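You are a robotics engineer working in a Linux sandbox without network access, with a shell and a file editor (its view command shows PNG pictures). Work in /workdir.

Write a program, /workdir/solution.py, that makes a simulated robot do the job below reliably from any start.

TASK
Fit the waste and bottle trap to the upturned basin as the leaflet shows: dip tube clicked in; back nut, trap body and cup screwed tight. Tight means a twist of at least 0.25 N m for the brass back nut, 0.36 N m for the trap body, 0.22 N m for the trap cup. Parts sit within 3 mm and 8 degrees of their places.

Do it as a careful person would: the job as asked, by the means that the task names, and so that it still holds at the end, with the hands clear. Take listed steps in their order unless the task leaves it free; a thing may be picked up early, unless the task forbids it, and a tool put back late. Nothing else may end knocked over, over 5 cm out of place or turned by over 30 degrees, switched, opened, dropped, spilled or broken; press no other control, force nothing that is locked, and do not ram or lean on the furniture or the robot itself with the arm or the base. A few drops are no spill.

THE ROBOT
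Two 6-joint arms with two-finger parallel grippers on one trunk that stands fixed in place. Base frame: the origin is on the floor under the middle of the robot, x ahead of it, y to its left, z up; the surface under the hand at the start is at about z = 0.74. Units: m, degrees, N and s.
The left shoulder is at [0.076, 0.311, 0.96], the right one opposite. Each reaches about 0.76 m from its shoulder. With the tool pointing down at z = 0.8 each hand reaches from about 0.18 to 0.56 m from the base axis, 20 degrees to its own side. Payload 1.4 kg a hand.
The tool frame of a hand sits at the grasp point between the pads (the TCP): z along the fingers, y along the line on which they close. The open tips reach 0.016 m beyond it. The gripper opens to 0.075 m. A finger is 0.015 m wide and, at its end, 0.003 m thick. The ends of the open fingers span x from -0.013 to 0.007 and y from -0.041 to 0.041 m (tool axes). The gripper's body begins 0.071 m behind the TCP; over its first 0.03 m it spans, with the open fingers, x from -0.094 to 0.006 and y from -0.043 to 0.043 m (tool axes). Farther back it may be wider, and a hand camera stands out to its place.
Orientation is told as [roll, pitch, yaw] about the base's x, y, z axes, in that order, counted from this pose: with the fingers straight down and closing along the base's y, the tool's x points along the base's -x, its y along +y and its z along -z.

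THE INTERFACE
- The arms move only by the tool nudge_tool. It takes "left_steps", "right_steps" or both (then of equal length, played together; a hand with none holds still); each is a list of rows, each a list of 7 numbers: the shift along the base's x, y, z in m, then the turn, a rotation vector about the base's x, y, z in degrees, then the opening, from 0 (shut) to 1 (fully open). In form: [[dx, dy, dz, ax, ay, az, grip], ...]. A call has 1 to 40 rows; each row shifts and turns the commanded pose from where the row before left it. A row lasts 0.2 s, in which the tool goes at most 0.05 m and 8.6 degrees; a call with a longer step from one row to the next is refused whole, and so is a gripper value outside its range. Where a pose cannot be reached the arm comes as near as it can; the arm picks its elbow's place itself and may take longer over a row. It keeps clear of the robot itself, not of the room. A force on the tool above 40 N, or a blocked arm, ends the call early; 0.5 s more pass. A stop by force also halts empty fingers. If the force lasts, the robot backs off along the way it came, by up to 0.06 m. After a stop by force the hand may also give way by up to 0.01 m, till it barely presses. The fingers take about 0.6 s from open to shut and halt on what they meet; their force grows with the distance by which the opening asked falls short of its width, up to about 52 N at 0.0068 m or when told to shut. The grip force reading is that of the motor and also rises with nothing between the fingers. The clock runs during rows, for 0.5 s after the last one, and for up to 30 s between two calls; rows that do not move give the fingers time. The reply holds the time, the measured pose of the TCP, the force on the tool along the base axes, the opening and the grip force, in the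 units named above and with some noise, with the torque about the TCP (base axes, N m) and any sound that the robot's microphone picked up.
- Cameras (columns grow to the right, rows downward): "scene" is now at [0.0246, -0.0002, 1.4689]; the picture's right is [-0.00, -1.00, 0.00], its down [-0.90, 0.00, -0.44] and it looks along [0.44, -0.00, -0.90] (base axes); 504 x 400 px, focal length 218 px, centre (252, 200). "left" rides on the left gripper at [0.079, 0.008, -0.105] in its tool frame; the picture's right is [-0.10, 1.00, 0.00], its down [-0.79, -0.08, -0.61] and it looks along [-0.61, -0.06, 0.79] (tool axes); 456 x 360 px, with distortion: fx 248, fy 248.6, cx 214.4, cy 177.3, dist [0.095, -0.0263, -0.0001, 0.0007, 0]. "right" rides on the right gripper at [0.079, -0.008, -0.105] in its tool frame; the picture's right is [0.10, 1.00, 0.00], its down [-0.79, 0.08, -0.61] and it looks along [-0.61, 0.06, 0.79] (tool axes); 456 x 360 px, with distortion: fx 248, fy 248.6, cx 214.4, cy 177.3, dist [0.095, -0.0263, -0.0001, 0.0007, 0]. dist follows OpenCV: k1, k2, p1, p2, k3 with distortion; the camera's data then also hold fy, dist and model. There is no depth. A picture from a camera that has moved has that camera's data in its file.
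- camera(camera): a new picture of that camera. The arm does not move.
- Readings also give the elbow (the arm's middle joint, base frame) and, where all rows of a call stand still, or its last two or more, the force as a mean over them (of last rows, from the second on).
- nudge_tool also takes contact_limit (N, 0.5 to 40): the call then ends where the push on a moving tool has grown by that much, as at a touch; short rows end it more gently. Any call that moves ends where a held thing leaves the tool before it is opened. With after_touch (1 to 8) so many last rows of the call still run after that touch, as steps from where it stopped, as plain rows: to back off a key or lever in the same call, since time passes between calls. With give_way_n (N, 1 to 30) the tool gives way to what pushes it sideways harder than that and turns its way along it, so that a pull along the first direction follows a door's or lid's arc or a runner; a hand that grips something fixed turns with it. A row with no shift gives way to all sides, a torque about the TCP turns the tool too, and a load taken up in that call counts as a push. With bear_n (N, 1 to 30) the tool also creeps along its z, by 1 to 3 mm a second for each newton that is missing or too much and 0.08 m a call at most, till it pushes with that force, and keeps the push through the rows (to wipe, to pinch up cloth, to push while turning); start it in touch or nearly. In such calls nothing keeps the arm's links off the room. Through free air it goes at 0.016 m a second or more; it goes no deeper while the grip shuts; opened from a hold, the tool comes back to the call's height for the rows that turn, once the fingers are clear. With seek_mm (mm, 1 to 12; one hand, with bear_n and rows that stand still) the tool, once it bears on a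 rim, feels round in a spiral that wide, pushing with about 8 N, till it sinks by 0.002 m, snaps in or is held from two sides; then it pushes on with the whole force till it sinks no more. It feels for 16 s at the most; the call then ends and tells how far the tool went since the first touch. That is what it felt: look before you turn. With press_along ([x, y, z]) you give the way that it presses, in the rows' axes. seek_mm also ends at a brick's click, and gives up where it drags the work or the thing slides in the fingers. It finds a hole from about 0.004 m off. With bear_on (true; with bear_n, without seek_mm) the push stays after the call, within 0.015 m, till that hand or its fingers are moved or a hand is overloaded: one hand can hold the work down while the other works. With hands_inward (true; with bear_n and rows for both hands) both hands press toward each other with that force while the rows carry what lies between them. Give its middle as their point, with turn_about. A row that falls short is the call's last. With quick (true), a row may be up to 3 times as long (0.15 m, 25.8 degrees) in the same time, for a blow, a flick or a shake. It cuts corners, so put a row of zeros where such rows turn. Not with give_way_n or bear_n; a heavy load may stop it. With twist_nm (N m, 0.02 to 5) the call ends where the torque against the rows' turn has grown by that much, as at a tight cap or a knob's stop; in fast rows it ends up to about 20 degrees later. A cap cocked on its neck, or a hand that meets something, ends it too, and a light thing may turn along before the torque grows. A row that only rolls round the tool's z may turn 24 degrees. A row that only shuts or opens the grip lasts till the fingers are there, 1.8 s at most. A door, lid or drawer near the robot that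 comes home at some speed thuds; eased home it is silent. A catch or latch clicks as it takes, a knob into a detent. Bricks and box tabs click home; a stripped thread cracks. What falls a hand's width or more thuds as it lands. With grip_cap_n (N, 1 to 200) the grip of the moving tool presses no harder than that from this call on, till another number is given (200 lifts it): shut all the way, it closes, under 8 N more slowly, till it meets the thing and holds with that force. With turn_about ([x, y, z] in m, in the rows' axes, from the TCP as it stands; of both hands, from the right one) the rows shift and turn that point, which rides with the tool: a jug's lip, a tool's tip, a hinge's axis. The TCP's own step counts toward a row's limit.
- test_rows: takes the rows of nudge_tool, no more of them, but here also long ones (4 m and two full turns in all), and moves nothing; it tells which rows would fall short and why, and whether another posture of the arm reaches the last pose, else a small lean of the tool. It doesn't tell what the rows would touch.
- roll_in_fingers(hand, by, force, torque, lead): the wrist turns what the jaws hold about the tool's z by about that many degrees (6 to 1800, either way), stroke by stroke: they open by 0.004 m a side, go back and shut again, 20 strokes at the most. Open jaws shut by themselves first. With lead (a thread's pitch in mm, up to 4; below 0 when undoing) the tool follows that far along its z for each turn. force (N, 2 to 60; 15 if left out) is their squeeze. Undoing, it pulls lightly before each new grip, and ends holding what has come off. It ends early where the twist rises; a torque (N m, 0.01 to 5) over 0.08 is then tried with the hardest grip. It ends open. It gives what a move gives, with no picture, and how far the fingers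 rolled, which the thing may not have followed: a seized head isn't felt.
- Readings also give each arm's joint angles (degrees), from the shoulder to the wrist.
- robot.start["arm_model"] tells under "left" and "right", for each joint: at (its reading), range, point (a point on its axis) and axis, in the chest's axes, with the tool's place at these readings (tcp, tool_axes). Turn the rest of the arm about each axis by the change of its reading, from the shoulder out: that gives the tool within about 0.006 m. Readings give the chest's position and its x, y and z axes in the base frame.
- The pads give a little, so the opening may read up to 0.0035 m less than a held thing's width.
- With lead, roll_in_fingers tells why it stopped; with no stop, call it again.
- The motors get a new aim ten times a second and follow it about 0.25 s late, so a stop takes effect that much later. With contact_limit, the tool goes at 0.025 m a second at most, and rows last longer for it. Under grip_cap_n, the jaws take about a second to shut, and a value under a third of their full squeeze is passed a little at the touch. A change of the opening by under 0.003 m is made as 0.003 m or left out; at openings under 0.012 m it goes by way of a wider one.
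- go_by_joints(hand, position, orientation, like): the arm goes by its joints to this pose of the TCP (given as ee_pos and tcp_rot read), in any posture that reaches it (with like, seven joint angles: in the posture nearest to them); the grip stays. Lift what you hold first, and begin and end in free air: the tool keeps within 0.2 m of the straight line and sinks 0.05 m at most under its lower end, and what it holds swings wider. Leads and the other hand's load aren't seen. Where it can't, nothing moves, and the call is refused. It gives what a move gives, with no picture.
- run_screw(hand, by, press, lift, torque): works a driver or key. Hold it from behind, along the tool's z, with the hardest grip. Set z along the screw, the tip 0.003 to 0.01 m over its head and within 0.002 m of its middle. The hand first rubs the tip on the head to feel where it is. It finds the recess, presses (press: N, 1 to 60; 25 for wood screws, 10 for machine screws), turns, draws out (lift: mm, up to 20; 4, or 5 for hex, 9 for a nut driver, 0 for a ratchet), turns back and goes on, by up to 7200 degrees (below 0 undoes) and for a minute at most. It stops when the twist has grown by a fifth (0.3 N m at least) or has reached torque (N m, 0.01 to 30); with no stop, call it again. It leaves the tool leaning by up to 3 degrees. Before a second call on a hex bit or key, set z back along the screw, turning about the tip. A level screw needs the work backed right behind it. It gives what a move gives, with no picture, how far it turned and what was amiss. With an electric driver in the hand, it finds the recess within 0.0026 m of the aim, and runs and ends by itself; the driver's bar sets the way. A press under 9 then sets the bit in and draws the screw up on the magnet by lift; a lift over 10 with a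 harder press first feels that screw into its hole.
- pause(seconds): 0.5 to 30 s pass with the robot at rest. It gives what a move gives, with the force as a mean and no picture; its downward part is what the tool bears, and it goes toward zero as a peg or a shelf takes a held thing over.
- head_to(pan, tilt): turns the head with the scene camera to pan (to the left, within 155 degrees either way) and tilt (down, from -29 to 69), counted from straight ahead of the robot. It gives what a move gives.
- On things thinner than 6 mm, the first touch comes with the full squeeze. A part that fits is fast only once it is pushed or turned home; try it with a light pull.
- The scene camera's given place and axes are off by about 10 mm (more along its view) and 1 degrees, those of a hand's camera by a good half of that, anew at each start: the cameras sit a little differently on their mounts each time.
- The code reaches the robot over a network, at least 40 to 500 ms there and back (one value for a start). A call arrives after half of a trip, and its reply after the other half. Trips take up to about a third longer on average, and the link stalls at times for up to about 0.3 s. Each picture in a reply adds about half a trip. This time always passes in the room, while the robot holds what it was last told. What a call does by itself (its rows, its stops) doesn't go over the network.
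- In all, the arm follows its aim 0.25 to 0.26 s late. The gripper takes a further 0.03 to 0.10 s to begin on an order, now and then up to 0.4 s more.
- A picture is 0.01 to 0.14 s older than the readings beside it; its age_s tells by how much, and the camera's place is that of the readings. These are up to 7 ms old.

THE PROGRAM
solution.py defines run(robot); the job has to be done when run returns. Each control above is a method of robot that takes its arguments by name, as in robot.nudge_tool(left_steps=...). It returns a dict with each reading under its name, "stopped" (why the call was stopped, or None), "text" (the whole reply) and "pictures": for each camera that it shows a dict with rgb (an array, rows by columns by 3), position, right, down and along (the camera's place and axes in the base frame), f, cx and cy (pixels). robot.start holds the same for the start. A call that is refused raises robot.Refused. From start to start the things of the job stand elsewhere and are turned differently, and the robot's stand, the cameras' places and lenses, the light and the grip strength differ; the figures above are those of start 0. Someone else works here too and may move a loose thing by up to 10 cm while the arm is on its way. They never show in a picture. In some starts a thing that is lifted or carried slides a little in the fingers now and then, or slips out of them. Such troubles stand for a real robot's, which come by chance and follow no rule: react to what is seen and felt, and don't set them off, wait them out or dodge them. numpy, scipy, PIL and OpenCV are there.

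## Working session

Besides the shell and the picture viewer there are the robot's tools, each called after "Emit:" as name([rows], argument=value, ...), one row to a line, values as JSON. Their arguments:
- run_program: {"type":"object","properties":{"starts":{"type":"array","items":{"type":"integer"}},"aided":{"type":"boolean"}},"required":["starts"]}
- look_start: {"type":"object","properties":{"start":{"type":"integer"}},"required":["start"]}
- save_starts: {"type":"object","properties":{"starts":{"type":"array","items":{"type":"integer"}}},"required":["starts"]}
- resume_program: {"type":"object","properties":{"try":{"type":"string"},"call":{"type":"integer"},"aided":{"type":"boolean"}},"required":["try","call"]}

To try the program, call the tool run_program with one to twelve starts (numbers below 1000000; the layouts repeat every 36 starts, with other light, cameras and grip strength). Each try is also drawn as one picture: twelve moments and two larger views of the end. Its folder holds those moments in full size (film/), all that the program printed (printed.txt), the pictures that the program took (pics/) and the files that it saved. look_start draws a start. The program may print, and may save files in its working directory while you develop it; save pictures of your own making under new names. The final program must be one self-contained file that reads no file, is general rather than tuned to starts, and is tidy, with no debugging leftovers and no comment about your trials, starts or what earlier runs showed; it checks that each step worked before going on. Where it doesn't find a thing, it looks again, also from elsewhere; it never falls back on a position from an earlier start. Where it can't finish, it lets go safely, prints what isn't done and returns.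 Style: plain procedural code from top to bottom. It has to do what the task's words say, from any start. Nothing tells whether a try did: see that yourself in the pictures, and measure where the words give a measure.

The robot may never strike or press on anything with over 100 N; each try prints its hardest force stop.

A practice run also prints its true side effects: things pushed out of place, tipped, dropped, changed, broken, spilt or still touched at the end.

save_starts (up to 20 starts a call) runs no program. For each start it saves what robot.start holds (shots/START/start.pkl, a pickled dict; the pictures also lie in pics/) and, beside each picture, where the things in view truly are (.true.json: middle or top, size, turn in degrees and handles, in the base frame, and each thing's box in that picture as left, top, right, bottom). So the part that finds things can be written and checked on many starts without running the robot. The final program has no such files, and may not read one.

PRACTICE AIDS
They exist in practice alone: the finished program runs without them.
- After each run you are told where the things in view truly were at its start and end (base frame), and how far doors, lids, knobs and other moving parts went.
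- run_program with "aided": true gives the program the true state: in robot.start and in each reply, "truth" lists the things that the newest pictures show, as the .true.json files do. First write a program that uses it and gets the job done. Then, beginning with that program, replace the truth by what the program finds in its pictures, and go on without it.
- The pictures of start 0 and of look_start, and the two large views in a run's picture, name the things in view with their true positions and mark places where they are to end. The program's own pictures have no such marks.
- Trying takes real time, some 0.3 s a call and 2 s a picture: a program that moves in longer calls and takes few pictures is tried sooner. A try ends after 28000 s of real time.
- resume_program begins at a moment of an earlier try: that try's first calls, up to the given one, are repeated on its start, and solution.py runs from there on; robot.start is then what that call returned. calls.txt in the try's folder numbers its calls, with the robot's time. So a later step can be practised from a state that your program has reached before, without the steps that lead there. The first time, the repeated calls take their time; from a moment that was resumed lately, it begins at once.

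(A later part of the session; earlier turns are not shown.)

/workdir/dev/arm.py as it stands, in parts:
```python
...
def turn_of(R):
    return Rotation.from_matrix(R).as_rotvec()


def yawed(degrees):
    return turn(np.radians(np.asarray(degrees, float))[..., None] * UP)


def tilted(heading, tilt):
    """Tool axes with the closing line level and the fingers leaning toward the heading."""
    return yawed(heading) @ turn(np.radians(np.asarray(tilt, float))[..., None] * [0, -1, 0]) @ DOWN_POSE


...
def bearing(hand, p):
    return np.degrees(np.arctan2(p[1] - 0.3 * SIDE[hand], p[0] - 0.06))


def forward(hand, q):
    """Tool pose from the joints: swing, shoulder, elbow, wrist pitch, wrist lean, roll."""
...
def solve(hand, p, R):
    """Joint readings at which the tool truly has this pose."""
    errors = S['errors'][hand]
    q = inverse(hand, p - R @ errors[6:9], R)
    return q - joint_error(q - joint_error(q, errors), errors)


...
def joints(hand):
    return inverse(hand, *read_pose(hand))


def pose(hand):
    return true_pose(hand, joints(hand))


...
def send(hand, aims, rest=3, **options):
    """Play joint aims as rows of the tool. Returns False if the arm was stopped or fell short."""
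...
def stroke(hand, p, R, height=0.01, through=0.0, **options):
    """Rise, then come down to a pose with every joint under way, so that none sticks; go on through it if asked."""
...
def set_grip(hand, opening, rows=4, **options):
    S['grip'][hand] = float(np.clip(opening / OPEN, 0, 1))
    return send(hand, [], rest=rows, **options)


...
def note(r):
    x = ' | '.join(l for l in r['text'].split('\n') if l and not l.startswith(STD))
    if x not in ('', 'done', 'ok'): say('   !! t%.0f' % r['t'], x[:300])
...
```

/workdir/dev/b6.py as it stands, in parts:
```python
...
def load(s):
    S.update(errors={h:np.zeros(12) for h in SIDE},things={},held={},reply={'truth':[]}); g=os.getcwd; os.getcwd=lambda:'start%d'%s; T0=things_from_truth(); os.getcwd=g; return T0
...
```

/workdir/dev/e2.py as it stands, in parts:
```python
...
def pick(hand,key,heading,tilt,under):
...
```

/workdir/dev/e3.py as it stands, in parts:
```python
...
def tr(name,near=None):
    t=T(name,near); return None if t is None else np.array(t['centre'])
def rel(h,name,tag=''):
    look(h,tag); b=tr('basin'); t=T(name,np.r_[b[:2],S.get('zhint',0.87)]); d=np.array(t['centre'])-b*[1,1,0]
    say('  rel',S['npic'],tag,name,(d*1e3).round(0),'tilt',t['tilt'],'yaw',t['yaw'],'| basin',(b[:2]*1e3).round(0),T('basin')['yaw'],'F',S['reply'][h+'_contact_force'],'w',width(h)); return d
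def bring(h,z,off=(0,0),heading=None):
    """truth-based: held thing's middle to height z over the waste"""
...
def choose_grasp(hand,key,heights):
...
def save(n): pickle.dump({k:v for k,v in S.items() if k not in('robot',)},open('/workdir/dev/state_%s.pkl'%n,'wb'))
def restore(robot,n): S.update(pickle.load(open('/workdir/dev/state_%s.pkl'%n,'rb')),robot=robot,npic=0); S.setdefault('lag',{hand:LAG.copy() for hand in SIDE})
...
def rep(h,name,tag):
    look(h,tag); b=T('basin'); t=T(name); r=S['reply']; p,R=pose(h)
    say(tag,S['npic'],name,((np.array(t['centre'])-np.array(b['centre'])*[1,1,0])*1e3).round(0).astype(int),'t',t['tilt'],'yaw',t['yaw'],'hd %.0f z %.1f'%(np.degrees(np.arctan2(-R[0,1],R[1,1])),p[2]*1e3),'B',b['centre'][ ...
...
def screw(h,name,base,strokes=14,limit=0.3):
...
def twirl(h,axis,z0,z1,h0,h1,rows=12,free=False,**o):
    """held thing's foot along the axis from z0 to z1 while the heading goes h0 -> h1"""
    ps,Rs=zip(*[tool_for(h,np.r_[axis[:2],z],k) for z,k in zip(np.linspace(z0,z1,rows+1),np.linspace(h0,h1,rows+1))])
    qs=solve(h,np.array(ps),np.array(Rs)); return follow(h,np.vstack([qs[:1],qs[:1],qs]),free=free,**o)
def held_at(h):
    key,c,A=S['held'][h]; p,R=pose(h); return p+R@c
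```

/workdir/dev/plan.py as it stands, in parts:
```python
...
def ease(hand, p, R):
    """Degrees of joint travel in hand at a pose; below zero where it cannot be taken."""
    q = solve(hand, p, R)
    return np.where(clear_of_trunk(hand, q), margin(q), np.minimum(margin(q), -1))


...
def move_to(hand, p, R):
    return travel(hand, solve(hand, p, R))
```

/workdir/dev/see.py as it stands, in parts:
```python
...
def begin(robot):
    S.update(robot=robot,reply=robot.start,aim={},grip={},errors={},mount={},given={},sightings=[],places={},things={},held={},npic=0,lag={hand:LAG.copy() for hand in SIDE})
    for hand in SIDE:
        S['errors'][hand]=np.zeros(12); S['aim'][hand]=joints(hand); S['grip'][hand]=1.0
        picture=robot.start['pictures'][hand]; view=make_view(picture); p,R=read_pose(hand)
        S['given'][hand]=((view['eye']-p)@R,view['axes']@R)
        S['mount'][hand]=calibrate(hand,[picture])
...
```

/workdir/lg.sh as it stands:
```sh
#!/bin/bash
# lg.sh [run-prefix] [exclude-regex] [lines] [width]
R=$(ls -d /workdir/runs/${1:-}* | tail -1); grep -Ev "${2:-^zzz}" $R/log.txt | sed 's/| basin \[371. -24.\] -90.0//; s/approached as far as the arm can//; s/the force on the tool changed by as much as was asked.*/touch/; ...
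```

```bash
cd /workdir; ./lg.sh 040 'sight|grasp' 50 140
```

```text
  at [ 2.3  1.4 -0.2] [0.9, 0.7, 3.1]
  held 3 0.54 [ 0.8  0.9 13.8] moved [-1.6  0.9  2.7] [-0.2  3.  -1.2] w 0.0367
  held 4 0.54 [ 1.8  0.7 12.4] moved [ 1.  -0.2 -1.5] [-0.1  0.4 -0.2] w 0.0367
  held 9 0.29 [5.3 0.7 8.7] moved [ 3.5  0.  -3.7] [-0.1 -0.2  0.1] w 0.0583
  rel 10 air blue [  1.   2. 939.] tilt 4 yaw -64.0 | basin [365. -81.] -76.0 F [5.2, -6.5, 1.7] w 0.0583
[  1.2   1.3 -29.2]
  rel 11 air blue [  1.   2. 941.] tilt 4 yaw -64.0 | basin [365. -81.] -76.0 F [5.4, -7.8, 2.2] w 0.0583
[  1.5   0.8 -27.4]
  rel 12 air blue [  2.   2. 940.] tilt 4 yaw -64.0 | basin [365. -81.] -76.0 F [4.9, -6.9, 1.9] w 0.0583
[  2.5   0.7 -28.5]
  rel 13 air blue [  0.   2. 939.] tilt 4 yaw -64.0 | basin [365. -81.] -76.0 F [6.2, -7.8, 1.5] w 0.0583
[  0.9   1.7 -29.3]
axis [ 0.384  -0.0765 -0.0009]
(0, 0) end [  0.6  -1.3 926.4]
  rel 14  blue [  0.   0. 927.] tilt 2 yaw -84.0 | basin [365. -81.] -76.0 F [-8.3, 6.0, 0.3] w 0.0583
(1, 0) end [  7.4   0.3 932.3]
  rel 15  blue [  5.  -5. 933.] tilt 1 yaw -84.0 | basin [365. -81.] -76.0 F [-4.5, 4.2, -1.2] w 0.0583
(-1, 0) end [  5.5   0.5 932.3]
  rel 16  blue [  4.  -3. 933.] tilt 1 yaw -84.0 | basin [365. -81.] -76.0 F [-5.0, 3.9, -0.2] w 0.0583
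(0, 1) end [  6.8   0.1 932.6]
  rel 17  blue [  5.  -5. 933.] tilt 1 yaw -84.0 | basin [365. -81.] -76.0 F [-4.2, 3.2, 0.4] w 0.0583
(0, -1) end [  0.9  -1.  926.5]
  rel 18  blue [  0.   0. 927.] tilt 2 yaw -84.0 | basin [365. -81.] -76.0 F [-7.9, 5.5, 0.5] w 0.0583
(2, 0) end [  8.1   0.2 932.2]
  rel 19  blue [  5.  -5. 933.] tilt 0 yaw -84.0 | basin [365. -81.] -76.0 F [-8.6, 6.2, 0.3] w 0.0583
(-2, 0) end [  3.8   0.7 932.3]
  rel 20  blue [  3.  -2. 933.] tilt 1 yaw -84.0 | basin [365. -81.] -76.0 F [-4.9, 3.6, 0.9] w 0.0583
(0, 2) end [ 10.4   2.3 939.2]
  rel 21  blue [  9.  -6. 940.] tilt 2 yaw -84.0 | basin [365. -81.] -76.0 F [-6.6, 4.9, 1.4] w 0.0583
(0, -2) end [  1.   -1.7 930.3]
  rel 22  blue [  0.  -1. 931.] tilt 1 yaw -84.0 | basin [365. -81.] -76.0 F [-5.4, 2.4, 1.5] w 0.0583
(3, 0) end [  7.9  -0.4 932.3]
  rel 23  blue [  5.  -5. 933.] tilt 0 yaw -84.0 | basin [365. -81.] -76.0 F [-6.5, 5.4, 0.3] w 0.0583
(0, 3) end [ 10.1   3.5 939.2]
  rel 24  blue [  9.  -5. 940.] tilt 2 yaw -84.0 | basin [365. -81.] -76.0 F [-7.1, 4.0, 1.3] w 0.0583
702 1473.5 s nudge_tool
```

```bash
cd /workdir
cat > solution.py <<'E'
import sys; sys.path.insert(0,'/workdir/dev')
from e3 import *
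def run(robot):
    begin(robot); S['busy']='right'; rng=np.random.default_rng(0); out=[]
    for h in ('left','right'):
      n=0
      while n<22:
        b=-SIDE[h]*rng.uniform(-10,55); r=rng.uniform(0.25,0.6); c=np.r_[np.array([0.06,0.3*SIDE[h]])+r*yawed(b)[:2,0],rng.uniform(0.9,1.0)]
        if abs(c[1]-0.3*SIDE[h])>0.08 and abs(c[1])<0.3: c[2]=rng.uniform(0.93,1.02)
        R=tilted(b+rng.uniform(-70,70),rng.uniform(0,48))
        if ease(h,c,R)<10 or c[0]>0.56: continue
        n+=1; move_to(h,c,R); q=solve(h,c,R); d=rng.choice([-1,1],6)
        for s in (1,-1,1):
            up=np.where(d*s>0,LAG[1],LAG[0]); dn=np.where(d*s>0,LAG[0],LAG[1]); rise=-d*s*np.radians(2.5)
            send(h,[q+rise+up]*2+[q+rise*u+dn for u in np.linspace(1,0,9)[1:]],rest=3); r=S['reply']
            out.append((h,S['aim'][h],joints(h),d*s,r[h+'_contact_force'],r[h+'_wrist_torque']))
    pickle.dump(out,open('lags.pkl','wb'))
E
```

```text
(no output)
```

Emit:
run_program(starts=[7,28], aided=true)

```text
start 7: the program ran to its end; ended at 618 s after 178 calls; force stops 0; side effects: none; picture: runs/041_start7/film.png
truly, at the start (base frame, m): upturned steel basin middle [0.438, -0.062, 0.806], turned 1.0 degrees; thick rubber washer middle [0.349, 0.32, 0.757], turned -97.0 degrees; grey overflow collar middle [0.404, -0.545, 0.75], turned -115.0 degrees; thick rubber washer middle [0.327, 0.142, 0.757], turned -97.0 degrees; white plastic washer middle [0.338, 0.231, 0.755], turned -97.0 degrees; small red washer middle [0.423, 0.17, 0.755], turned -97.0 degrees; blue sealing ring middle [0.436, 0.269, 0.756], turned -97.0 degrees; brass back nut middle [0.588, -0.265, 0.745], turned -30.0 degrees; trap body middle [0.527, -0.482, 0.766], turned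 70.0 degrees; grey dip tube middle [0.451, -0.281, 0.756], turned -55.0 degrees; trap cup middle [0.507, -0.376, 0.764], turned -61.0 degrees; washer board middle [0.384, 0.225, 0.747], turned -97.0 degrees; thread tape spool middle [0.4, 0.72, 0.748], turned -90.0 degrees
truly, at the end (base frame, m): upturned steel basin middle [0.438, -0.062, 0.806], turned 1.0 degrees; thick rubber washer middle [0.349, 0.32, 0.757], turned -97.0 degrees; thick rubber washer middle [0.327, 0.142, 0.757], turned -97.0 degrees; white plastic washer middle [0.338, 0.231, 0.755], turned -97.0 degrees; small red washer middle [0.423, 0.17, 0.755], turned -97.0 degrees; blue sealing ring middle [0.436, 0.269, 0.756], turned -97.0 degrees; brass back nut middle [0.588, -0.265, 0.745], turned -30.0 degrees; trap body middle [0.527, -0.482, 0.766], turned 70.0 degrees; grey dip tube middle [0.451, -0.281, 0.756], turned -55.0 degrees; trap cup middle [0.507, -0.376, 0.764], turned -61.0 degrees; washer board middle [0.384, 0.225, 0.747], turned -97.0 degrees; thread tape spool middle [0.4, 0.72, 0.748], turned -90.0 degrees

start 28: the program ran to its end; ended at 608 s after 178 calls; force stops 0; side effects: none; picture: runs/041_start28/film.png
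truly, at the start (base frame, m): upturned steel basin middle [0.43, -0.01, 0.806], turned -90.0 degrees; thick rubber washer middle [0.347, 0.392, 0.757], turned -108.0 degrees; grey overflow collar middle [0.392, -0.398, 0.75], turned -89.0 degrees; thick rubber washer middle [0.291, 0.221, 0.757], turned -108.0 degrees; white plastic washer middle [0.319, 0.307, 0.755], turned -108.0 degrees; small red washer middle [0.391, 0.231, 0.755], turned -108.0 degrees; blue sealing ring middle [0.422, 0.326, 0.756], turned -108.0 degrees; brass back nut middle [0.274, -0.408, 0.745], turned 150.0 degrees; trap body middle [0.318, -0.265, 0.766], turned -102.0 degrees; grey dip tube middle [0.493, -0.267, 0.756], turned 79.0 degrees; trap cup middle [0.537, -0.399, 0.764], turned -171.0 degrees; washer board middle [0.363, 0.292, 0.747], turned -108.0 degrees
truly, at the end (base frame, m): upturned steel basin middle [0.43, -0.01, 0.806], turned -90.0 degrees; thick rubber washer middle [0.347, 0.392, 0.757], turned -108.0 degrees; grey overflow collar middle [0.392, -0.398, 0.75], turned -89.0 degrees; thick rubber washer middle [0.291, 0.221, 0.757], turned -108.0 degrees; white plastic washer middle [0.319, 0.307, 0.755], turned -108.0 degrees; small red washer middle [0.391, 0.231, 0.755], turned -108.0 degrees; blue sealing ring middle [0.422, 0.326, 0.756], turned -108.0 degrees; brass back nut middle [0.274, -0.408, 0.745], turned 150.0 degrees; trap body middle [0.318, -0.265, 0.766], turned -102.0 degrees; grey dip tube middle [0.493, -0.267, 0.756], turned 79.0 degrees; trap cup middle [0.537, -0.399, 0.764], turned -171.0 degrees; washer board middle [0.363, 0.292, 0.747], turned -108.0 degrees; thread tape spool middle [0.35, 0.77, 0.748], turned -90.0 degrees
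```

```bash
cd /workdir; cat > dev/c1.py <<'E'
import sys,glob; sys.path.insert(0,'dev')
from e3 import *
def jac(h,q):
    p,R=forward(h,q); J=[]
    for d in np.eye(6)*1e-5:
        p1,R1=forward(h,q+d); J.append(np.r_[p1-p,turn_of(R1@R.T)]*1e5)
    return np.array(J)
if __name__=='__main__':
 for f in sorted(glob.glob('runs/04[12]*/lags.pkl')):
  D=pickle.load(open(f,'rb'))
  for h in SIDE:
    A,Q,Dr,F,Tq=[np.array(v) for v in zip(*[d[1:] for d in D if d[0]==h])]; L=np.degrees(A-Q)
    tau=np.array([jac(h,q)@np.r_[a,b] for q,a,b in zip(Q,F,Tq)]); print(f,h)
    for j in range(6):
        k=np.polyfit(np.radians(L[:,j]),tau[:,j],1); res=(tau[:,j]-np.polyval(k,np.radians(L[:,j]))).std()
        l=(L[:,j]).reshape(-1,3); d=Dr[:,j].reshape(-1,3); mid=((l[:,0]+l[:,2])/2+l[:,1])/2; half=((l[:,0]+l[:,2])/2-l[:,1])/2*d[:,0]
        print(j,'kp %.1f off %.2f res %.3f'%(-k[0],k[1],res),'mid %.2f+-%.2f half %.2f+-%.2f rep %.2f'%(mid.mean(),mid.std(),half.mean(),half.std(),(l[:,0]-l[:,2]).std()/1.41))
E
python3 dev/c1.py
```

```text
runs/041_start28/lags.pkl left
0 kp 25.3 off 0.05 res 0.340 mid 0.01+-0.06 half 0.41+-0.07 rep 0.10
1 kp 8.4 off 0.18 res 0.944 mid -0.22+-0.18 half 1.16+-0.35 rep 0.12
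2 kp 76.7 off 0.21 res 0.811 mid 0.03+-0.26 half 1.02+-0.15 rep 0.17
3 kp 14.3 off 0.02 res 1.154 mid -0.18+-0.23 half 0.87+-0.13 rep 0.16
4 kp -0.3 off -0.04 res 0.171 mid 0.15+-0.12 half 0.67+-0.13 rep 0.13
5 kp 5.4 off 0.03 res 0.166 mid 0.13+-0.10 half 0.64+-0.10 rep 0.14
runs/041_start28/lags.pkl right
0 kp 32.4 off -0.00 res 0.408 mid -0.01+-0.07 half 0.43+-0.06 rep 0.07
1 kp 6.6 off 0.17 res 0.819 mid -0.29+-0.19 half 1.16+-0.23 rep 0.14
2 kp 77.4 off -0.17 res 0.849 mid -0.28+-0.17 half 0.96+-0.21 rep 0.21
3 kp 10.2 off 0.03 res 1.090 mid 0.06+-0.16 half 0.97+-0.19 rep 0.17
4 kp 3.3 off 0.02 res 0.194 mid -0.07+-0.15 half 0.93+-0.14 rep 0.13
5 kp 4.8 off -0.00 res 0.133 mid 0.01+-0.08 half 0.75+-0.11 rep 0.11
runs/041_start7/lags.pkl left
0 kp 28.1 off 0.03 res 0.467 mid 0.06+-0.10 half 0.44+-0.08 rep 0.14
1 kp 4.3 off 0.16 res 0.871 mid -0.18+-0.12 half 1.15+-0.35 rep 0.22
2 kp 73.4 off -0.11 res 0.938 mid -0.18+-0.25 half 0.88+-0.22 rep 0.41
3 kp 14.4 off 0.02 res 1.149 mid -0.03+-0.19 half 0.71+-0.17 rep 0.25
4 kp 1.4 off -0.01 res 0.216 mid 0.05+-0.11 half 0.84+-0.14 rep 0.12
5 kp 4.5 off 0.00 res 0.176 mid 0.06+-0.12 half 0.63+-0.09 rep 0.14
runs/041_start7/lags.pkl right
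0 kp 22.0 off 0.04 res 0.386 mid 0.17+-0.19 half 0.41+-0.08 rep 0.16
1 kp 8.5 off 0.10 res 0.831 mid -0.14+-0.17 half 1.20+-0.26 rep 0.15
2 kp 73.6 off -0.30 res 0.794 mid -0.29+-0.28 half 1.01+-0.14 rep 0.28
3 kp 5.4 off -0.01 res 1.093 mid 0.01+-0.25 half 0.95+-0.16 rep 0.23
4 kp 4.0 off 0.03 res 0.181 mid 0.08+-0.19 half 0.85+-0.12 rep 0.14
5 kp 5.0 off -0.00 res 0.135 mid 0.10+-0.19 half 0.75+-0.10 rep 0.16
```

```bash
cd /workdir
cat > solution.py <<'E'
import sys; sys.path.insert(0,'/workdir/dev')
from e3 import *
def run(robot):
    restore(robot,'blue'); h='left'; key='blue'; hd=bearing(h,S['things']['waste'][0]); ax=S['axis']; dz=S['dz']; Y=yawed(hd)[:2,:2]
    where=lambda:((held_at(h)-np.r_[ax,dz])*1e3@yawed(hd)).round(1)
    for off in ((0,0),(1.5,0),(-1.5,0),(0,1.5),(0,-1.5),(-3,0),(2,-2)):
        a=ax+Y@off/1000; S['lag'][h]=LAG.copy()
        twirl(h,a,0.948+dz,0.936+dz,hd+40,hd+20,8); say(off,'start',where())
        r=S['reply']=robot.nudge_tool(left_steps=[[0,0,0,0,0,0,0]]*3,bear_n=4,seek_mm=4,press_along=[0,0,-1]); note(r); S['aim'][h]=joints(h)
        say('   end',where()); rel(h,'blue','')
        twirl(h,ax,held_at(h)[2],0.948+dz,hd+20,hd+40,8)
E
```

```text
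(no output)
```

Emit:
resume_program(try="040_start35", call=669, aided=true)

```text
start 35: the program ran to its end; ended at 1526 s after 28 calls; force stops 0; side effects: trap ring is still touched; picture: runs/042_start35/film.png
truly, at the start (base frame, m): upturned steel basin middle [0.364, -0.079, 0.806], turned -177.0 degrees; thick rubber washer middle [0.33, 0.306, 0.757], turned -86.0 degrees; grey overflow collar middle [0.258, -0.29, 0.75], turned 87.0 degrees; thick rubber washer middle [0.343, 0.127, 0.757], turned -86.0 degrees; white plastic washer middle [0.336, 0.216, 0.755], turned -86.0 degrees; small red washer middle [0.432, 0.173, 0.755], turned -86.0 degrees; blue sealing ring middle [0.424, 0.273, 0.756], turned -86.0 degrees; brass back nut middle [0.276, -0.501, 0.745], turned -49.0 degrees; trap body middle [0.306, -0.385, 0.766], turned 179.0 degrees; grey dip tube middle [0.429, -0.564, 0.756], turned -142.0 degrees; trap cup middle [0.456, -0.352, 0.764], turned -154.0 degrees; washer board middle [0.382, 0.22, 0.747], turned -86.0 degrees
truly, at the end (base frame, m): upturned steel basin middle [0.361, -0.078, 0.806], turned -73.0 degrees; grey overflow collar middle [0.35, -0.075, 0.826], turned 167.0 degrees; blue sealing ring middle [0.36, -0.078, 0.93], turned -22.0 degrees; brass back nut middle [0.361, -0.078, 0.85], turned 87.0 degrees; trap body middle [0.349, -0.087, 0.895], turned -141.0 degrees; grey dip tube middle [0.361, -0.078, 0.916], turned 152.0 degrees; trap cup middle [0.456, -0.352, 0.764], turned -154.0 degrees; washer board middle [0.384, 0.219, 0.747], turned -86.0 degrees; blue taped plastic pipe middle [0.368, -0.665, 0.792], turned -90.0 degrees; trap leaflet middle [0.683, 0.125,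 0.873], turned -88.0 degrees; red taped copper pipe middle [0.368, -0.715, 0.792], turned -90.0 degrees; long copper pipe middle [0.432, -0.665, 0.804], turned -90.0 degrees; long plastic pipe middle [0.432, -0.715, 0.804], turned -90.0 degrees; grey blanking plug middle [0.368, -0.765, 0.769], turned -90.0 degrees
```

```bash
cd /workdir; ./lg.sh 042 'sight|grasp' 50 260
```

```text
(0, 0) start [ -0.2   1.7 932.2]
   !! t1383 the left tool went since the first touch: [0.0, -0.0001, -0.0062] | stopped in row 3 (left hand): it sank and bears again, or is held from two sides; the commanded pose is now the measured one
   end [  0.3  -0.6 920.3]
  rel 1  blue [  0.   0. 920.] tilt 1 yaw -45.0 | basin [365. -81.] -76.0 F [-0.1, -0.7, 1.5] w 0.0583
(1.5, 0) start [  1.4  -0.9 933. ]
   !! t1409 the left tool went since the first touch: [0.0011, -0.0007, -0.0002]
   end [  2.3  -0.5 932.2]
  rel 2  blue [  1.  -4. 933.] tilt 0 yaw -44.0 | basin [364. -80.] -75.0 F [3.1, -5.7, 8.1] w 0.0583
(-1.5, 0) start [ -2.3   0.4 926.4]
   !! t1421 the left tool went since the first touch: [-0.0001, 0.0001, -0.0056] | stopped in row 3 (left hand): it sank and bears again, or is held from two sides; the commanded pose is now the measured one
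   end [ -2.    0.4 919.8]
  rel 3  blue [ -1.   0. 920.] tilt 1 yaw -43.0 | basin [364. -80.] -75.0 F [-0.1, -0.7, 0.6] w 0.0583
(0, 1.5) start [ -0.1   0.7 932.4]
   !! t1447 the left tool went since the first touch: [-0.0004, 0.0006, -0.0049]
   end [ -0.5  -3.  926.8]
  rel 4  blue [  1.  -1. 928.] tilt 14 yaw -43.0 | basin [363. -80.] -75.0 F [2.9, 0.9, 12.1] w 0.0583
(0, -1.5) start [ -1.8  -3.1 925.6]
   !! t1472 the left tool went since the first touch: [0.0001, 0.0015, -0.0023]
   end [ -2.    1.9 923. ]
  rel 5  blue [  0.   1. 924.] tilt 9 yaw -45.0 | basin [363. -80.] -75.0 F [-1.2, -6.9, 8.7] w 0.0583
(-3, 0) start [ -1.1   2.5 922.8]
   !! t1496 the left tool went since the first touch: [0.0003, 0.0, -0.0027] | stopped in row 3 (left hand): it sank and bears again, or is held from two sides; the commanded pose is now the measured one
   end [ -0.5   0.8 920.1]
  rel 6  blue [  1.   0. 921.] tilt 2 yaw -44.0 | basin [363. -80.] -75.0 F [-0.4, -0.9, 1.3] w 0.0583
(2, -2) start [  2.9  -0.1 932.7]
   !! t1522 the left tool went since the first touch: [0.001, -0.0008, -0.0002]
   end [  4.3  -0.8 931.4]
  rel 7  blue [  5.  -7. 933.] tilt 0 yaw -42.0 | basin [361. -78.] -73.0 F [3.6, -5.7, 7.9] w 0.0583
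697 1526.3 s nudge_tool
```

```bash
cd /workdir; cat > dev/c2.py <<'E'
from c1 import *
rows=[]
for f in sorted(glob.glob('runs/041*/lags.pkl')):
  D=pickle.load(open(f,'rb'))
  for i,(h,a,q,d,F,Tq) in enumerate(D):
    L=np.degrees(a-q); e=L-np.degrees(np.where(d>0,LAG[0],LAG[1])); rows.append((f[9:17],h[0],i,np.degrees(q),d,L,e))
for r in sorted(rows,key=lambda r:-abs(r[6][2]))[:8]: print(*r[:3],r[3].round(0),r[4],r[6].round(1))
Q=np.radians([r[3] for r in rows]);d=np.array([r[4] for r in rows]);L=np.array([r[5] for r in rows])
g1=np.sin(Q[:,1]);g2=np.sin(Q[:,1]+Q[:,2]-FORE_BEND);g3=np.sin(Q[:,1]+Q[:,2]+Q[:,3]);one=g1*0+1
for j in range(6):
    X=np.c_[one,g1,g2,g3,d[:,j]*one,d[:,j]*g1,d[:,j]*g2,d[:,j]*g3,np.delete(d,j,1)]; k=np.linalg.lstsq(X,L[:,j],rcond=None)[0]
    print(j,k.round(2),'%.2f'%(L[:,j]-X@k).std())
S.update(errors={h:np.zeros(12) for h in SIDE}); c=np.array([0.5,0,0.92]);R=tilted(bearing('left',c),35);print(np.degrees(solve('left',c,R)),np.degrees(solve('left',c+UP*0.01,R)-solve('left',c,R)))
E
cd /workdir; PYTHONPATH=dev python3 dev/c2.py
```

```text
Traceback (most recent call last):
  File "/workdir/dev/c2.py", line 1, in <module>
    from c1 import *
  File "/workdir/dev/c1.py", line 2, in <module>
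    from e3 import *
  File "/workdir/dev/e3.py", line 1, in <module>
    from e2 import *
  File "/workdir/dev/e2.py", line 1, in <module>
    from plan import *
  File "/workdir/dev/plan.py", line 1, in <module>
    from see import *
  File "/workdir/dev/see.py", line 1, in <module>
    from shapes import *
  File "/workdir/dev/shapes.py", line 1, in <module>
    from vi import *
  File "/workdir/dev/vi.py", line 1, in <module>
    from arm import *
  File "/workdir/dev/arm.py", line 2, in <module>
    import cv2
ModuleNotFoundError: No module named 'cv2'
```

```bash
cd /workdir; python3 dev/c2.py
```

```text
start7/l l 40 [ -0.  36.  60.  62. 125.  52.] [1 1 1 1 1 1] [ 0.1 -0.4 -1.4 -0.3  0.5 -0.1]
start7/l r 122 [ 13.  26.  83.  37. 124.  40.] [-1  1 -1  1 -1  1] [ 0.3  0.3 -1.2  1.2  0.   0.6]
start7/l r 108 [  5.   8. 113.  28. 123.  41.] [ 1 -1 -1 -1  1 -1] [ 0.3  0.3 -1.1  0.7  0.6  0.1]
start7/l l 25 [-55.  39.  66.  43.  58. -39.] [-1  1  1 -1 -1  1] [-0.1  0.4 -1.   0.7 -0.3 -0.1]
start7/l l 18 [ 5. 12. 97. 25. 97.  7.] [-1 -1 -1 -1  1  1] [-0.1  0.4 -0.9  0.6  0.3 -0.1]
start7/l r 112 [ 50. -13. 134.  14.  78. -11.] [-1 -1 -1 -1 -1 -1] [ 0.   0.8 -0.9  0.3  0.  -0. ]
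start28/ r 73 [ 18.  47.  44.  70.  63. -51.] [-1  1  1 -1 -1 -1] [-0.2 -0.4 -0.9  0.5 -0.6  0.2]
start7/l r 79 [ 27.  17.  95.  36.  53. -42.] [ 1  1 -1  1  1  1] [ 0.1  0.1 -0.9  0.5  0.3 -0.1]
0 [-0.74 -0.09  0.82  0.01  0.52  0.03 -0.12  0.02  0.   -0.   -0.    0.02  0.  ] 0.16
1 [-0.7  -0.23  0.58 -0.12 -0.78  0.93  1.74  0.21 -0.01 -0.01  0.02 -0.01  0.  ] 0.20
2 [-2.33 -0.05  2.25 -0.15  1.16 -0.2  -0.21  0.2   0.01 -0.04 -0.03  0.01  0.02] 0.35
3 [ 1.11  0.04 -1.23  0.1   2.67 -0.02 -1.93  0.36  0.01  0.   -0.02 -0.01 -0.01] 0.31
4 [-1.79 -0.07  1.9  -0.07  3.02  0.14 -2.23 -0.02 -0.02  0.01 -0.05 -0.    0.01] 0.22
5 [-0.67 -0.01  0.76  0.    2.16 -0.01 -1.49  0.02 -0.01 -0.01 -0.02  0.01 -0.01] 0.18
[-34.2869  37.3209  72.7828  34.8963  90.      -0.    ] [ 0.     -0.2352 -1.8966  2.1318  0.      0.    ]
```

```bash
cd /workdir; cat > dev/c2.py <<'E'
from c1 import *
L2=np.radians([[0.42,0.95,0.8,0.85,0.85,0.75],[-0.42,-1.4,-1.15,-0.9,-0.75,-0.65]])
for f in sorted(glob.glob('runs/041*/lags.pkl')):
  D=pickle.load(open(f,'rb')); E=[]
  for i,(h,a,q,d,F,Tq) in enumerate(D):
    E.append((forward(h,q)[0]-forward(h,a-np.where(d>0,L2[0],L2[1]))[0])*1e3@yawed(np.degrees(q[0])))
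  E=np.array(E); print(f,E.std(0)); print(' '.join('%.0f/%.0f/%.0f'%tuple(e) for e in E[:66,2].reshape(-1,3)))
E
python3 dev/c2.py; sed -n '1,6p;60,64p' runs/041_start7/calls.txt | cut -c1-120
```

```text
runs/041_start28/lags.pkl [0.8923 0.647  2.4719]
0/-1/-1 2/-1/1 2/-2/4 3/-2/3 4/-3/4 2/-2/2 -3/2/-3 6/-10/5 -5/3/-6 1/-0/1 -1/3/-1 2/-3/0 1/1/3 -2/5/-1 1/1/2 0/5/0 0/4/-0 1/4/1 3/0/3 -1/4/0 2/2/1 1/1/1
runs/041_start7/lags.pkl [1.2884 1.1231 2.4793]
-1/1/-2 2/0/3 4/-6/2 3/-3/2 3/-3/3 0/-3/2 -2/0/0 6/-10/5 -4/2/-5 1/-4/3 -1/2/-1 2/-3/1 1/1/3 -1/-8/-2 1/1/1 0/3/2 0/3/-1 -0/4/-1 5/-0/3 -2/3/-3 -1/2/-1 1/1/-1
1 4.2 s nudge_tool
2 7.7 s nudge_tool
3 11.3 s nudge_tool
4 14.9 s nudge_tool
5 18.6 s nudge_tool
6 21.6 s nudge_tool
60 207.3 s nudge_tool
61 210.5 s nudge_tool
62 215.2 s nudge_tool
63 218.6 s nudge_tool
64 221.8 s nudge_tool
```

```bash
cd /workdir
cat > solution.py <<'E'
import sys; sys.path.insert(0,'/workdir/dev')
from e3 import *
def run(robot):
    restore(robot,'blue'); h='left'; S['reply']=robot.start; S['aim'][h]=joints(h); S['lag'][h]=LAG.copy(); p,R=pose(h); S['zhint']=0.92
    S['held'].pop(h); set_grip(h,OPEN,grip_cap_n=200); rel(h,'blue','open'); go(h,p+UP*0.07,R); rel(h,'blue','away')
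    w=S['things']['waste'][0]; S['things']['tube']=(np.r_[w[:2],0.876],np.eye(3))
    h='right'; key='cup'; g=choose_grasp(h,key,(0.13,0.07)); pick(h,key,*g)
    p,R=bring(h,0.965+0.024,(0.002,0.0)); rel(h,key,'there'); save('cup'); S['zhint']=0.95
    for z in (0.965,0.958,0.952,0.946):
        go(h,p+UP*(z-0.989),R,step=0.004,free=False); rep(h,key,'down')
    screw(h,key,0,14,0.2); save('cup2')
E
```

```text
(no output)
```

Emit:
resume_program(try="042_start35", call=671, aided=true)

```text
start 35: the program ran to its end; ended at 1879 s after 205 calls; force stops 0; side effects: trap cup is still touched; picture: runs/043_start35/film.png
truly, at the start (base frame, m): upturned steel basin middle [0.364, -0.079, 0.806], turned -177.0 degrees; thick rubber washer middle [0.33, 0.306, 0.757], turned -86.0 degrees; grey overflow collar middle [0.258, -0.29, 0.75], turned 87.0 degrees; thick rubber washer middle [0.343, 0.127, 0.757], turned -86.0 degrees; white plastic washer middle [0.336, 0.216, 0.755], turned -86.0 degrees; small red washer middle [0.432, 0.173, 0.755], turned -86.0 degrees; blue sealing ring middle [0.424, 0.273, 0.756], turned -86.0 degrees; brass back nut middle [0.276, -0.501, 0.745], turned -49.0 degrees; trap body middle [0.306, -0.385, 0.766], turned 179.0 degrees; grey dip tube middle [0.429, -0.564, 0.756], turned -142.0 degrees; trap cup middle [0.456, -0.352, 0.764], turned -154.0 degrees; washer board middle [0.382, 0.22, 0.747], turned -86.0 degrees
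truly, at the end (base frame, m): upturned steel basin middle [0.365, -0.082, 0.806], turned -76.0 degrees; thick rubber washer middle [0.364, -0.081, 0.839], turned 13.0 degrees; grey overflow collar middle [0.354, -0.078, 0.826], turned 163.0 degrees; thick rubber washer middle [0.365, -0.081, 0.813], turned 19.0 degrees; white plastic washer middle [0.364, -0.081, 0.843], turned -34.0 degrees; blue sealing ring middle [0.364, -0.081, 0.92], turned -122.0 degrees; brass back nut middle [0.365, -0.082, 0.85], turned 83.0 degrees; trap body middle [0.353, -0.09, 0.895], turned -146.0 degrees; grey dip tube middle [0.365, -0.082, 0.916], turned 147.0 degrees; trap cup middle [0.365, -0.083, 0.961], turned -52.0 degrees; washer board middle [0.384, 0.219, 0.747], turned -86.0 degrees; trap leaflet middle [0.683, 0.125, 0.873], turned -88.0 degrees; thread tape spool middle [0.35, 0.72, 0.748], turned -90.0 degrees
```

```bash
cd /workdir; ./lg.sh 043 'sight' 50 170
```

```text
  rel 1 open blue [  0.   0. 920.] tilt 0 yaw -45.0 | basin [365. -81.] -76.0 F [0.3, -0.2, 0.7] w 0.0749
  rel 2 away blue [  0.   0. 920.] tilt 0 yaw -45.0 | basin [365. -81.] -76.0 F [-5.3, 6.9, -3.6] w 0.0749
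  grasp cup right head -10 tilt 15.0 ease 53 16 ground 0.0182 near 0.007 cost 0.3
  at [ 0.3 -2.   1.3] [-6.2, 1.1, 2.1]
  held 5 0.76 [10.9 -0.3 35.2] moved [ 1.4 -0.3 -0.5] [ 0.2  0.8 -0.1] w 0.059
  held 6 0.64 [10.9 -0.3 35.2] moved [-0.  0.  0.] [-0.1 -0.   0. ] w 0.059
  rel 11 there cup [  0.  -2. 989.] tilt 0 yaw -108.0 | basin [365. -81.] -76.0 F [6.9, 3.6, 3.3] w 0.059
down 12 cup [  1  -5 966] t 0 yaw -108.0 hd 35 z 979.3 B [0.365, -0.081] -76.0 F [6.5, 5.5, 2.0] Tz -0.05 w 0.059
down 13 cup [  1  -4 959] t 0 yaw -108.0 hd 36 z 972.9 B [0.365, -0.081] -76.0 F [6.3, 3.8, 2.2] Tz 0.05 w 0.059
down 14 cup [  1  -4 955] t 0 yaw -108.0 hd 35 z 967.8 B [0.365, -0.081] -76.0 F [1.7, 0.0, 6.3] Tz 0.07 w 0.059
down 15 cup [  1  -4 955] t 1 yaw -108.0 hd 35 z 968.6 B [0.365, -0.081] -76.0 F [5.4, 3.4, 6.8] Tz 0.06 w 0.059
first 16 cup [ -1  -3 955] t 1 yaw -169.0 hd -25 z 967.4 B [0.365, -0.081] -76.0 F [-4.9, -4.4, -1.9] Tz 0.09 w 0.059
turned 17 cup [  0  -1 947] t 3 yaw 76.0 hd -24 z 969.6 B [0.365, -0.081] -76.0 F [-5.9, -3.5, 0.1] Tz 0.09 w 0.059
turned 18 cup [  0  -1 946] t 2 yaw -42.0 hd -24 z 959.9 B [0.365, -0.081] -76.0 F [-4.5, -3.9, 0.8] Tz 0.09 w 0.0594
turned 19 cup [  0  -1 947] t 2 yaw -162.0 hd -24 z 960.8 B [0.365, -0.081] -76.0 F [-5.3, -3.8, 0.8] Tz 0.12 w 0.0594
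turned 20 cup [  0  -1 947] t 2 yaw 79.0 hd -24 z 960.8 B [0.365, -0.081] -76.0 F [-5.5, -3.0, -2.1] Tz 0.09 w 0.059
turned 21 cup [  0  -1 947] t 2 yaw -40.0 hd -24 z 960.9 B [0.365, -0.081] -76.0 F [-5.6, -3.8, -2.4] Tz 0.1 w 0.0594
turned 22 cup [  0  -1 947] t 2 yaw -159.0 hd -24 z 961.4 B [0.365, -0.081] -76.0 F [-5.9, -2.9, -2.7] Tz 0.08 w 0.0594
turned 23 cup [  0  -1 947] t 2 yaw 81.0 hd -24 z 961.4 B [0.365, -0.081] -76.0 F [-6.4, -3.5, -3.4] Tz 0.09 w 0.0594
turned 24 cup [  0  -1 950] t 2 yaw -39.0 hd -24 z 964.2 B [0.365, -0.081] -76.0 F [-5.9, -4.8, -3.8] Tz 0.08 w 0.0594
turned 25 cup [  0  -1 947] t 2 yaw -158.0 hd -24 z 963.7 B [0.365, -0.081] -76.0 F [-5.5, -3.3, -2.9] Tz 0.08 w 0.059
turned 26 cup [  0  -1 948] t 2 yaw 83.0 hd -24 z 964.3 B [0.365, -0.081] -76.0 F [-6.4, -4.1, -3.7] Tz 0.12 w 0.059
turned 27 cup [  0  -1 947] t 1 yaw -37.0 hd -25 z 963.0 B [0.365, -0.081] -76.0 F [-6.5, -4.4, -3.6] Tz 0.1 w 0.059
turned 28 cup [  0  -1 946] t 2 yaw -157.0 hd -24 z 966.4 B [0.365, -0.081] -76.0 F [-5.0, -4.8, -0.4] Tz 0.09 w 0.059
turned 29 cup [  0  -1 946] t 2 yaw 84.0 hd -25 z 967.9 B [0.365, -0.081] -76.0 F [-5.3, -3.4, -2.9] Tz 0.1 w 0.059
turned 30 cup [  0  -1 948] t 2 yaw -36.0 hd -24 z 968.8 B [0.365, -0.081] -76.0 F [-5.3, -4.3, -4.1] Tz 0.08 w 0.059
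0.13/-39/-76 0.07/-42/-76 0.09/-46/-76 0.09/-49/-76 0.05/-52/-76
876 1878.5 s camera
```

```bash
cd /workdir; cat > nth.sh <<'E'
#!/bin/bash
# nth.sh run-prefix after-call n : number of the call before the n-th camera call
R=$(ls -d /workdir/runs/$1* | tail -1); awk -v a=$2 -v n=$3 '$1>a && $4=="camera"{k++; if(k==n){print $1; exit}}' $R/calls.txt
E
chmod +x nth.sh; ./nth.sh 043 671 11; python3 dev/show.py 043 3 2 100 2r 11r 15r 16r 17r 19r
```

```text
700
```

View /workdir/dev/z.png

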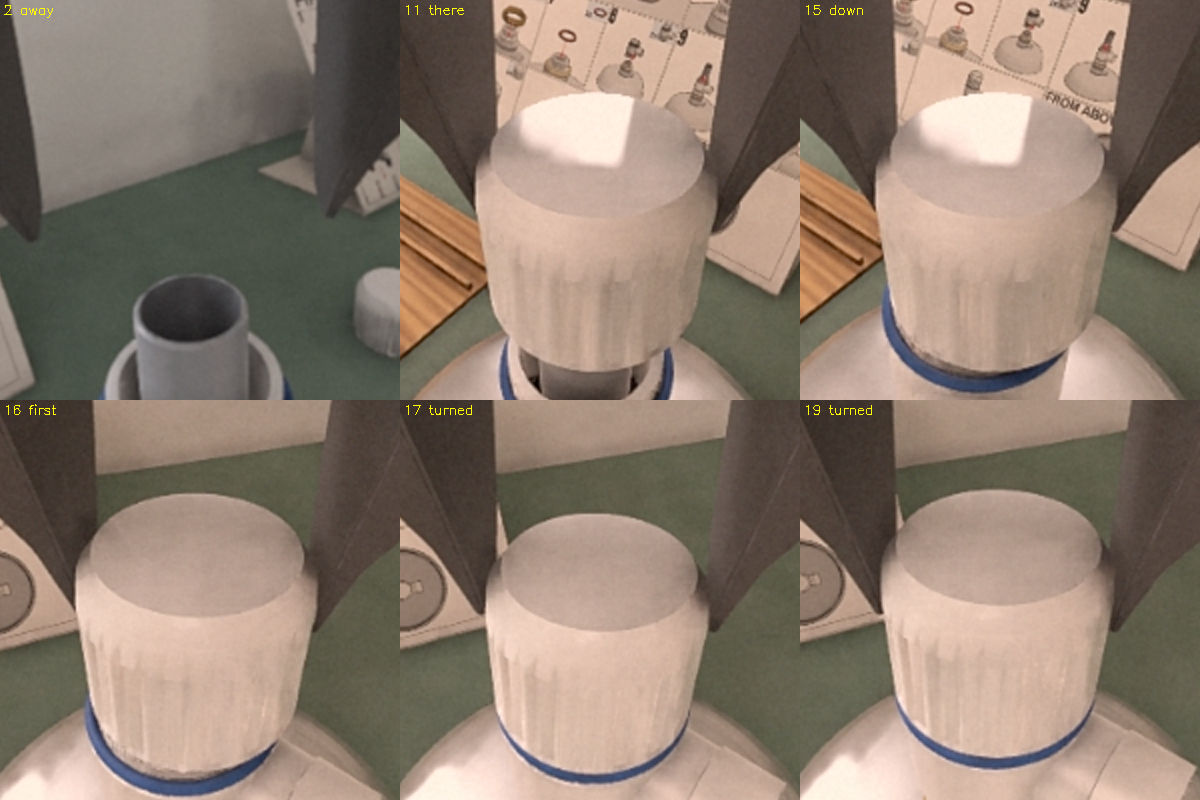

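```bash
cd /workdir; cat > solution.py <<'E'
import sys; sys.path.insert(0,'/workdir/dev')
from e3 import *
def run(robot):
    restore(robot,'cup'); h='right'; key='cup'; hd=bearing(h,S['things']['waste'][0]); ax=held_at(h)+[0,0.002,0]; dz=ax[2]-0.965
    for k in range(3):
        twirl(h,ax,0.955+dz,0.936+dz,hd+50,hd+20,10,free=True); rep(h,key,'air'); d=tr(key)-tr('basin'); e=held_at(h)-d; ax[:2]=e[:2]
    for z,k in ((0.931,15),(0.927,10),(0.923,5),(0.919,0)):
        twirl(h,ax,z+0.004+dz,z+dz,hd+k+5,hd+k,2); rep(h,key,'down')
    twirl(h,ax,0.919+dz,0.919+dz,hd,hd-60,10); rep(h,key,'turn')
    twirl(h,ax,0.919+dz,0.932+dz,hd-60,hd-60,4); rep(h,key,'pull')
E
```

```text
(no output)
```

Emit:
resume_program(try="043_start35", call=700, aided=true)

```text
start 35: the program ran to its end; ended at 1468 s after 18 calls; force stops 0; side effects: trap cup is still touched; picture: runs/044_start35/film.png
truly, at the start (base frame, m): upturned steel basin middle [0.364, -0.079, 0.806], turned -177.0 degrees; thick rubber washer middle [0.33, 0.306, 0.757], turned -86.0 degrees; grey overflow collar middle [0.258, -0.29, 0.75], turned 87.0 degrees; thick rubber washer middle [0.343, 0.127, 0.757], turned -86.0 degrees; white plastic washer middle [0.336, 0.216, 0.755], turned -86.0 degrees; small red washer middle [0.432, 0.173, 0.755], turned -86.0 degrees; blue sealing ring middle [0.424, 0.273, 0.756], turned -86.0 degrees; brass back nut middle [0.276, -0.501, 0.745], turned -49.0 degrees; trap body middle [0.306, -0.385, 0.766], turned 179.0 degrees; grey dip tube middle [0.429, -0.564, 0.756], turned -142.0 degrees; trap cup middle [0.456, -0.352, 0.764], turned -154.0 degrees; washer board middle [0.382, 0.22, 0.747], turned -86.0 degrees
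truly, at the end (base frame, m): upturned steel basin middle [0.365, -0.081, 0.806], turned -76.0 degrees; thick rubber washer middle [0.364, -0.081, 0.839], turned 13.0 degrees; grey overflow collar middle [0.354, -0.077, 0.826], turned 163.0 degrees; thick rubber washer middle [0.365, -0.081, 0.813], turned 19.0 degrees; white plastic washer middle [0.364, -0.08, 0.843], turned -34.0 degrees; blue sealing ring middle [0.365, -0.081, 0.92], turned -45.0 degrees; brass back nut middle [0.365, -0.081, 0.85], turned 83.0 degrees; trap body middle [0.353, -0.089, 0.895], turned -146.0 degrees; grey dip tube middle [0.365, -0.081, 0.916], turned 147.0 degrees; trap cup middle [0.365, -0.081, 0.954], turned -168.0 degrees; washer board middle [0.384, 0.219, 0.747], turned -86.0 degrees; trap leaflet middle [0.683, 0.125, 0.873], turned -88.0 degrees; thread tape spool middle [0.35, 0.72, 0.748], turned -90.0 degrees
```

```bash
cd /workdir; ./lg.sh 044 'sight' 50 170
```

```text
air 1 cup [  1  -1 959] t 1 yaw -88.0 hd 56 z 973.4 B [0.365, -0.081] -76.0 F [6.5, 4.1, 2.8] Tz 0.07 w 0.059
air 2 cup [  0  -1 959] t 1 yaw -88.0 hd 55 z 974.0 B [0.365, -0.081] -76.0 F [6.1, 2.4, 1.6] Tz 0.06 w 0.059
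air 3 cup [  0  -1 960] t 1 yaw -88.0 hd 56 z 975.1 B [0.365, -0.081] -76.0 F [6.3, 3.9, 0.5] Tz 0.08 w 0.059
down 4 cup [  0   0 954] t 0 yaw -93.0 hd 51 z 969.4 B [0.365, -0.081] -76.0 F [7.2, 3.5, 2.6] Tz 0.1 w 0.059
down 5 cup [  0   0 954] t 0 yaw -98.0 hd 46 z 969.1 B [0.365, -0.081] -76.0 F [6.3, 2.9, 2.6] Tz 0.14 w 0.059
down 6 cup [  0   0 954] t 0 yaw -103.0 hd 41 z 968.7 B [0.365, -0.081] -76.0 F [4.7, 2.6, 4.5] Tz 0.11 w 0.059
down 7 cup [  0   0 954] t 0 yaw -108.0 hd 36 z 967.7 B [0.365, -0.081] -76.0 F [-0.7, -0.1, 9.6] Tz 0.13 w 0.059
turn 8 cup [  0   0 954] t 0 yaw -167.0 hd -24 z 967.0 B [0.365, -0.081] -76.0 F [-4.2, -3.9, 2.1] Tz 0.09 w 0.059
pull 9 cup [  0   0 954] t 0 yaw -168.0 hd -24 z 967.4 B [0.365, -0.081] -76.0 F [-5.1, -6.5, -5.9] Tz 0.06 w 0.059
718 1467.4 s camera
```

```bash
cd /workdir
ls runs | head -14 | tr '\n' ' '; ls runs/00[1-4]*/pics | head -30 | tr '\n' ' '; ls runs/009_start0 | head -30 | tr '\n' ' '; ls -d runs/009_* | wc -l; ls dev/*.png *.png 2>/dev/null | tr '\n' ' '
```

```text
002_start1 004_start0 005_start0 006_start0 007_start0 008_start0 009_start0 009_start2 009_start5 009_start9 010_start0 011_start0 011_start9 012_start9 runs/002_start1/pics: 000_left.json 000_left.png 000_right.json 000_right.png 000_scene.json 000_scene.png  runs/004_start0/pics: 000_left.json 000_left.png 000_right.json 000_right.png 000_scene.json 000_scene.png 002_left.json 002_left.png 004_left.json 004_left.png 007_left.json 007_left.png 009_left.json 009_left.png 011_left.json 011_left.png 013_left.json 013_left.png 016_left.json 016_left.png calls.txt film film.png log.txt pics printed.txt solution.py x_head.pkl x_head.png x_left_blue.pkl x_left_blue.png x_left_waste0.pkl x_left_waste0.png x_left_waste1.pkl x_left_waste1.png x_left_waste2.pkl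 x_left_waste2.png x_left_waste3.pkl x_left_waste3.png x_left_white.pkl x_left_white.png x_park_l.pkl x_park_l.png x_park_r.pkl x_park_r.png x_right_body.pkl x_right_body.png x_right_collar.pkl x_right_collar.png x_right_cup.pkl 4
dev/m0.png dev/m1.png dev/m2.png dev/z.png dev/z2.png dev/z3.png dev/z_collar.png dev/z_rubber.png 
```

```bash
cd /workdir; ls runs/004_start0/pics/*.png | wc -l; python3 - <<'E'
import cv2,glob,numpy as np
fs=sorted(glob.glob('runs/004_start0/pics/0*_left.png'))[1:]
ims=[cv2.resize(cv2.imread(f)[::-1,::-1],None,fx=0.5,fy=0.5,interpolation=cv2.INTER_AREA) for f in fs]
while len(ims)%4: ims.append(ims[0]*0)
cv2.imwrite('dev/z.png',np.vstack([np.hstack(ims[i:i+4]) for i in range(0,len(ims),4)])); print([f[-12:] for f in fs])
E
```

```text
10
['002_left.png', '004_left.png', '007_left.png', '009_left.png', '011_left.png', '013_left.png', '016_left.png']
```

View /workdir/dev/z.png

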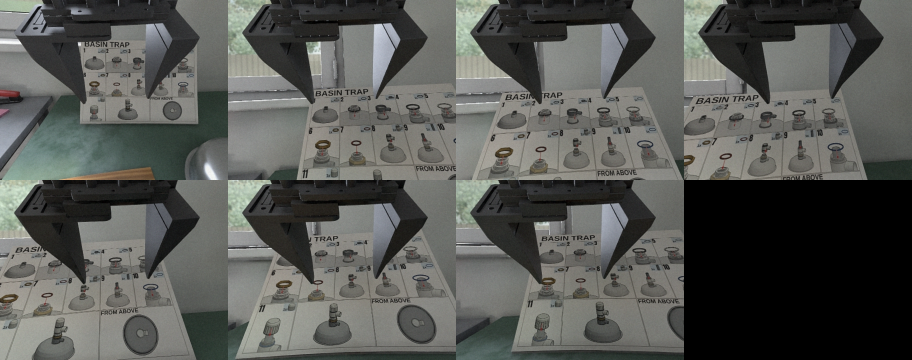

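```bash
cd /workdir; python3 - <<'E'
import cv2,glob,numpy as np
a=cv2.imread('runs/004_start0/pics/013_left.png')[::-1,::-1][130:350,30:440]
cv2.imwrite('dev/z.png',(255*(cv2.resize(a,None,fx=2.6,fy=2.6,interpolation=cv2.INTER_CUBIC)/200.).clip(0,1)**0.9).astype(np.uint8))
E
grep -o '"[a-z_]*":' shots/0/pics/000_scene.true.json | sort | uniq -c | tr '\n' ' '
```

```text
     12 "box":      12 "centre":      12 "foot_top_z":      12 "name":      12 "size":       1 "things":      12 "tilt":       1 "time_s":      12 "yaw": 
```

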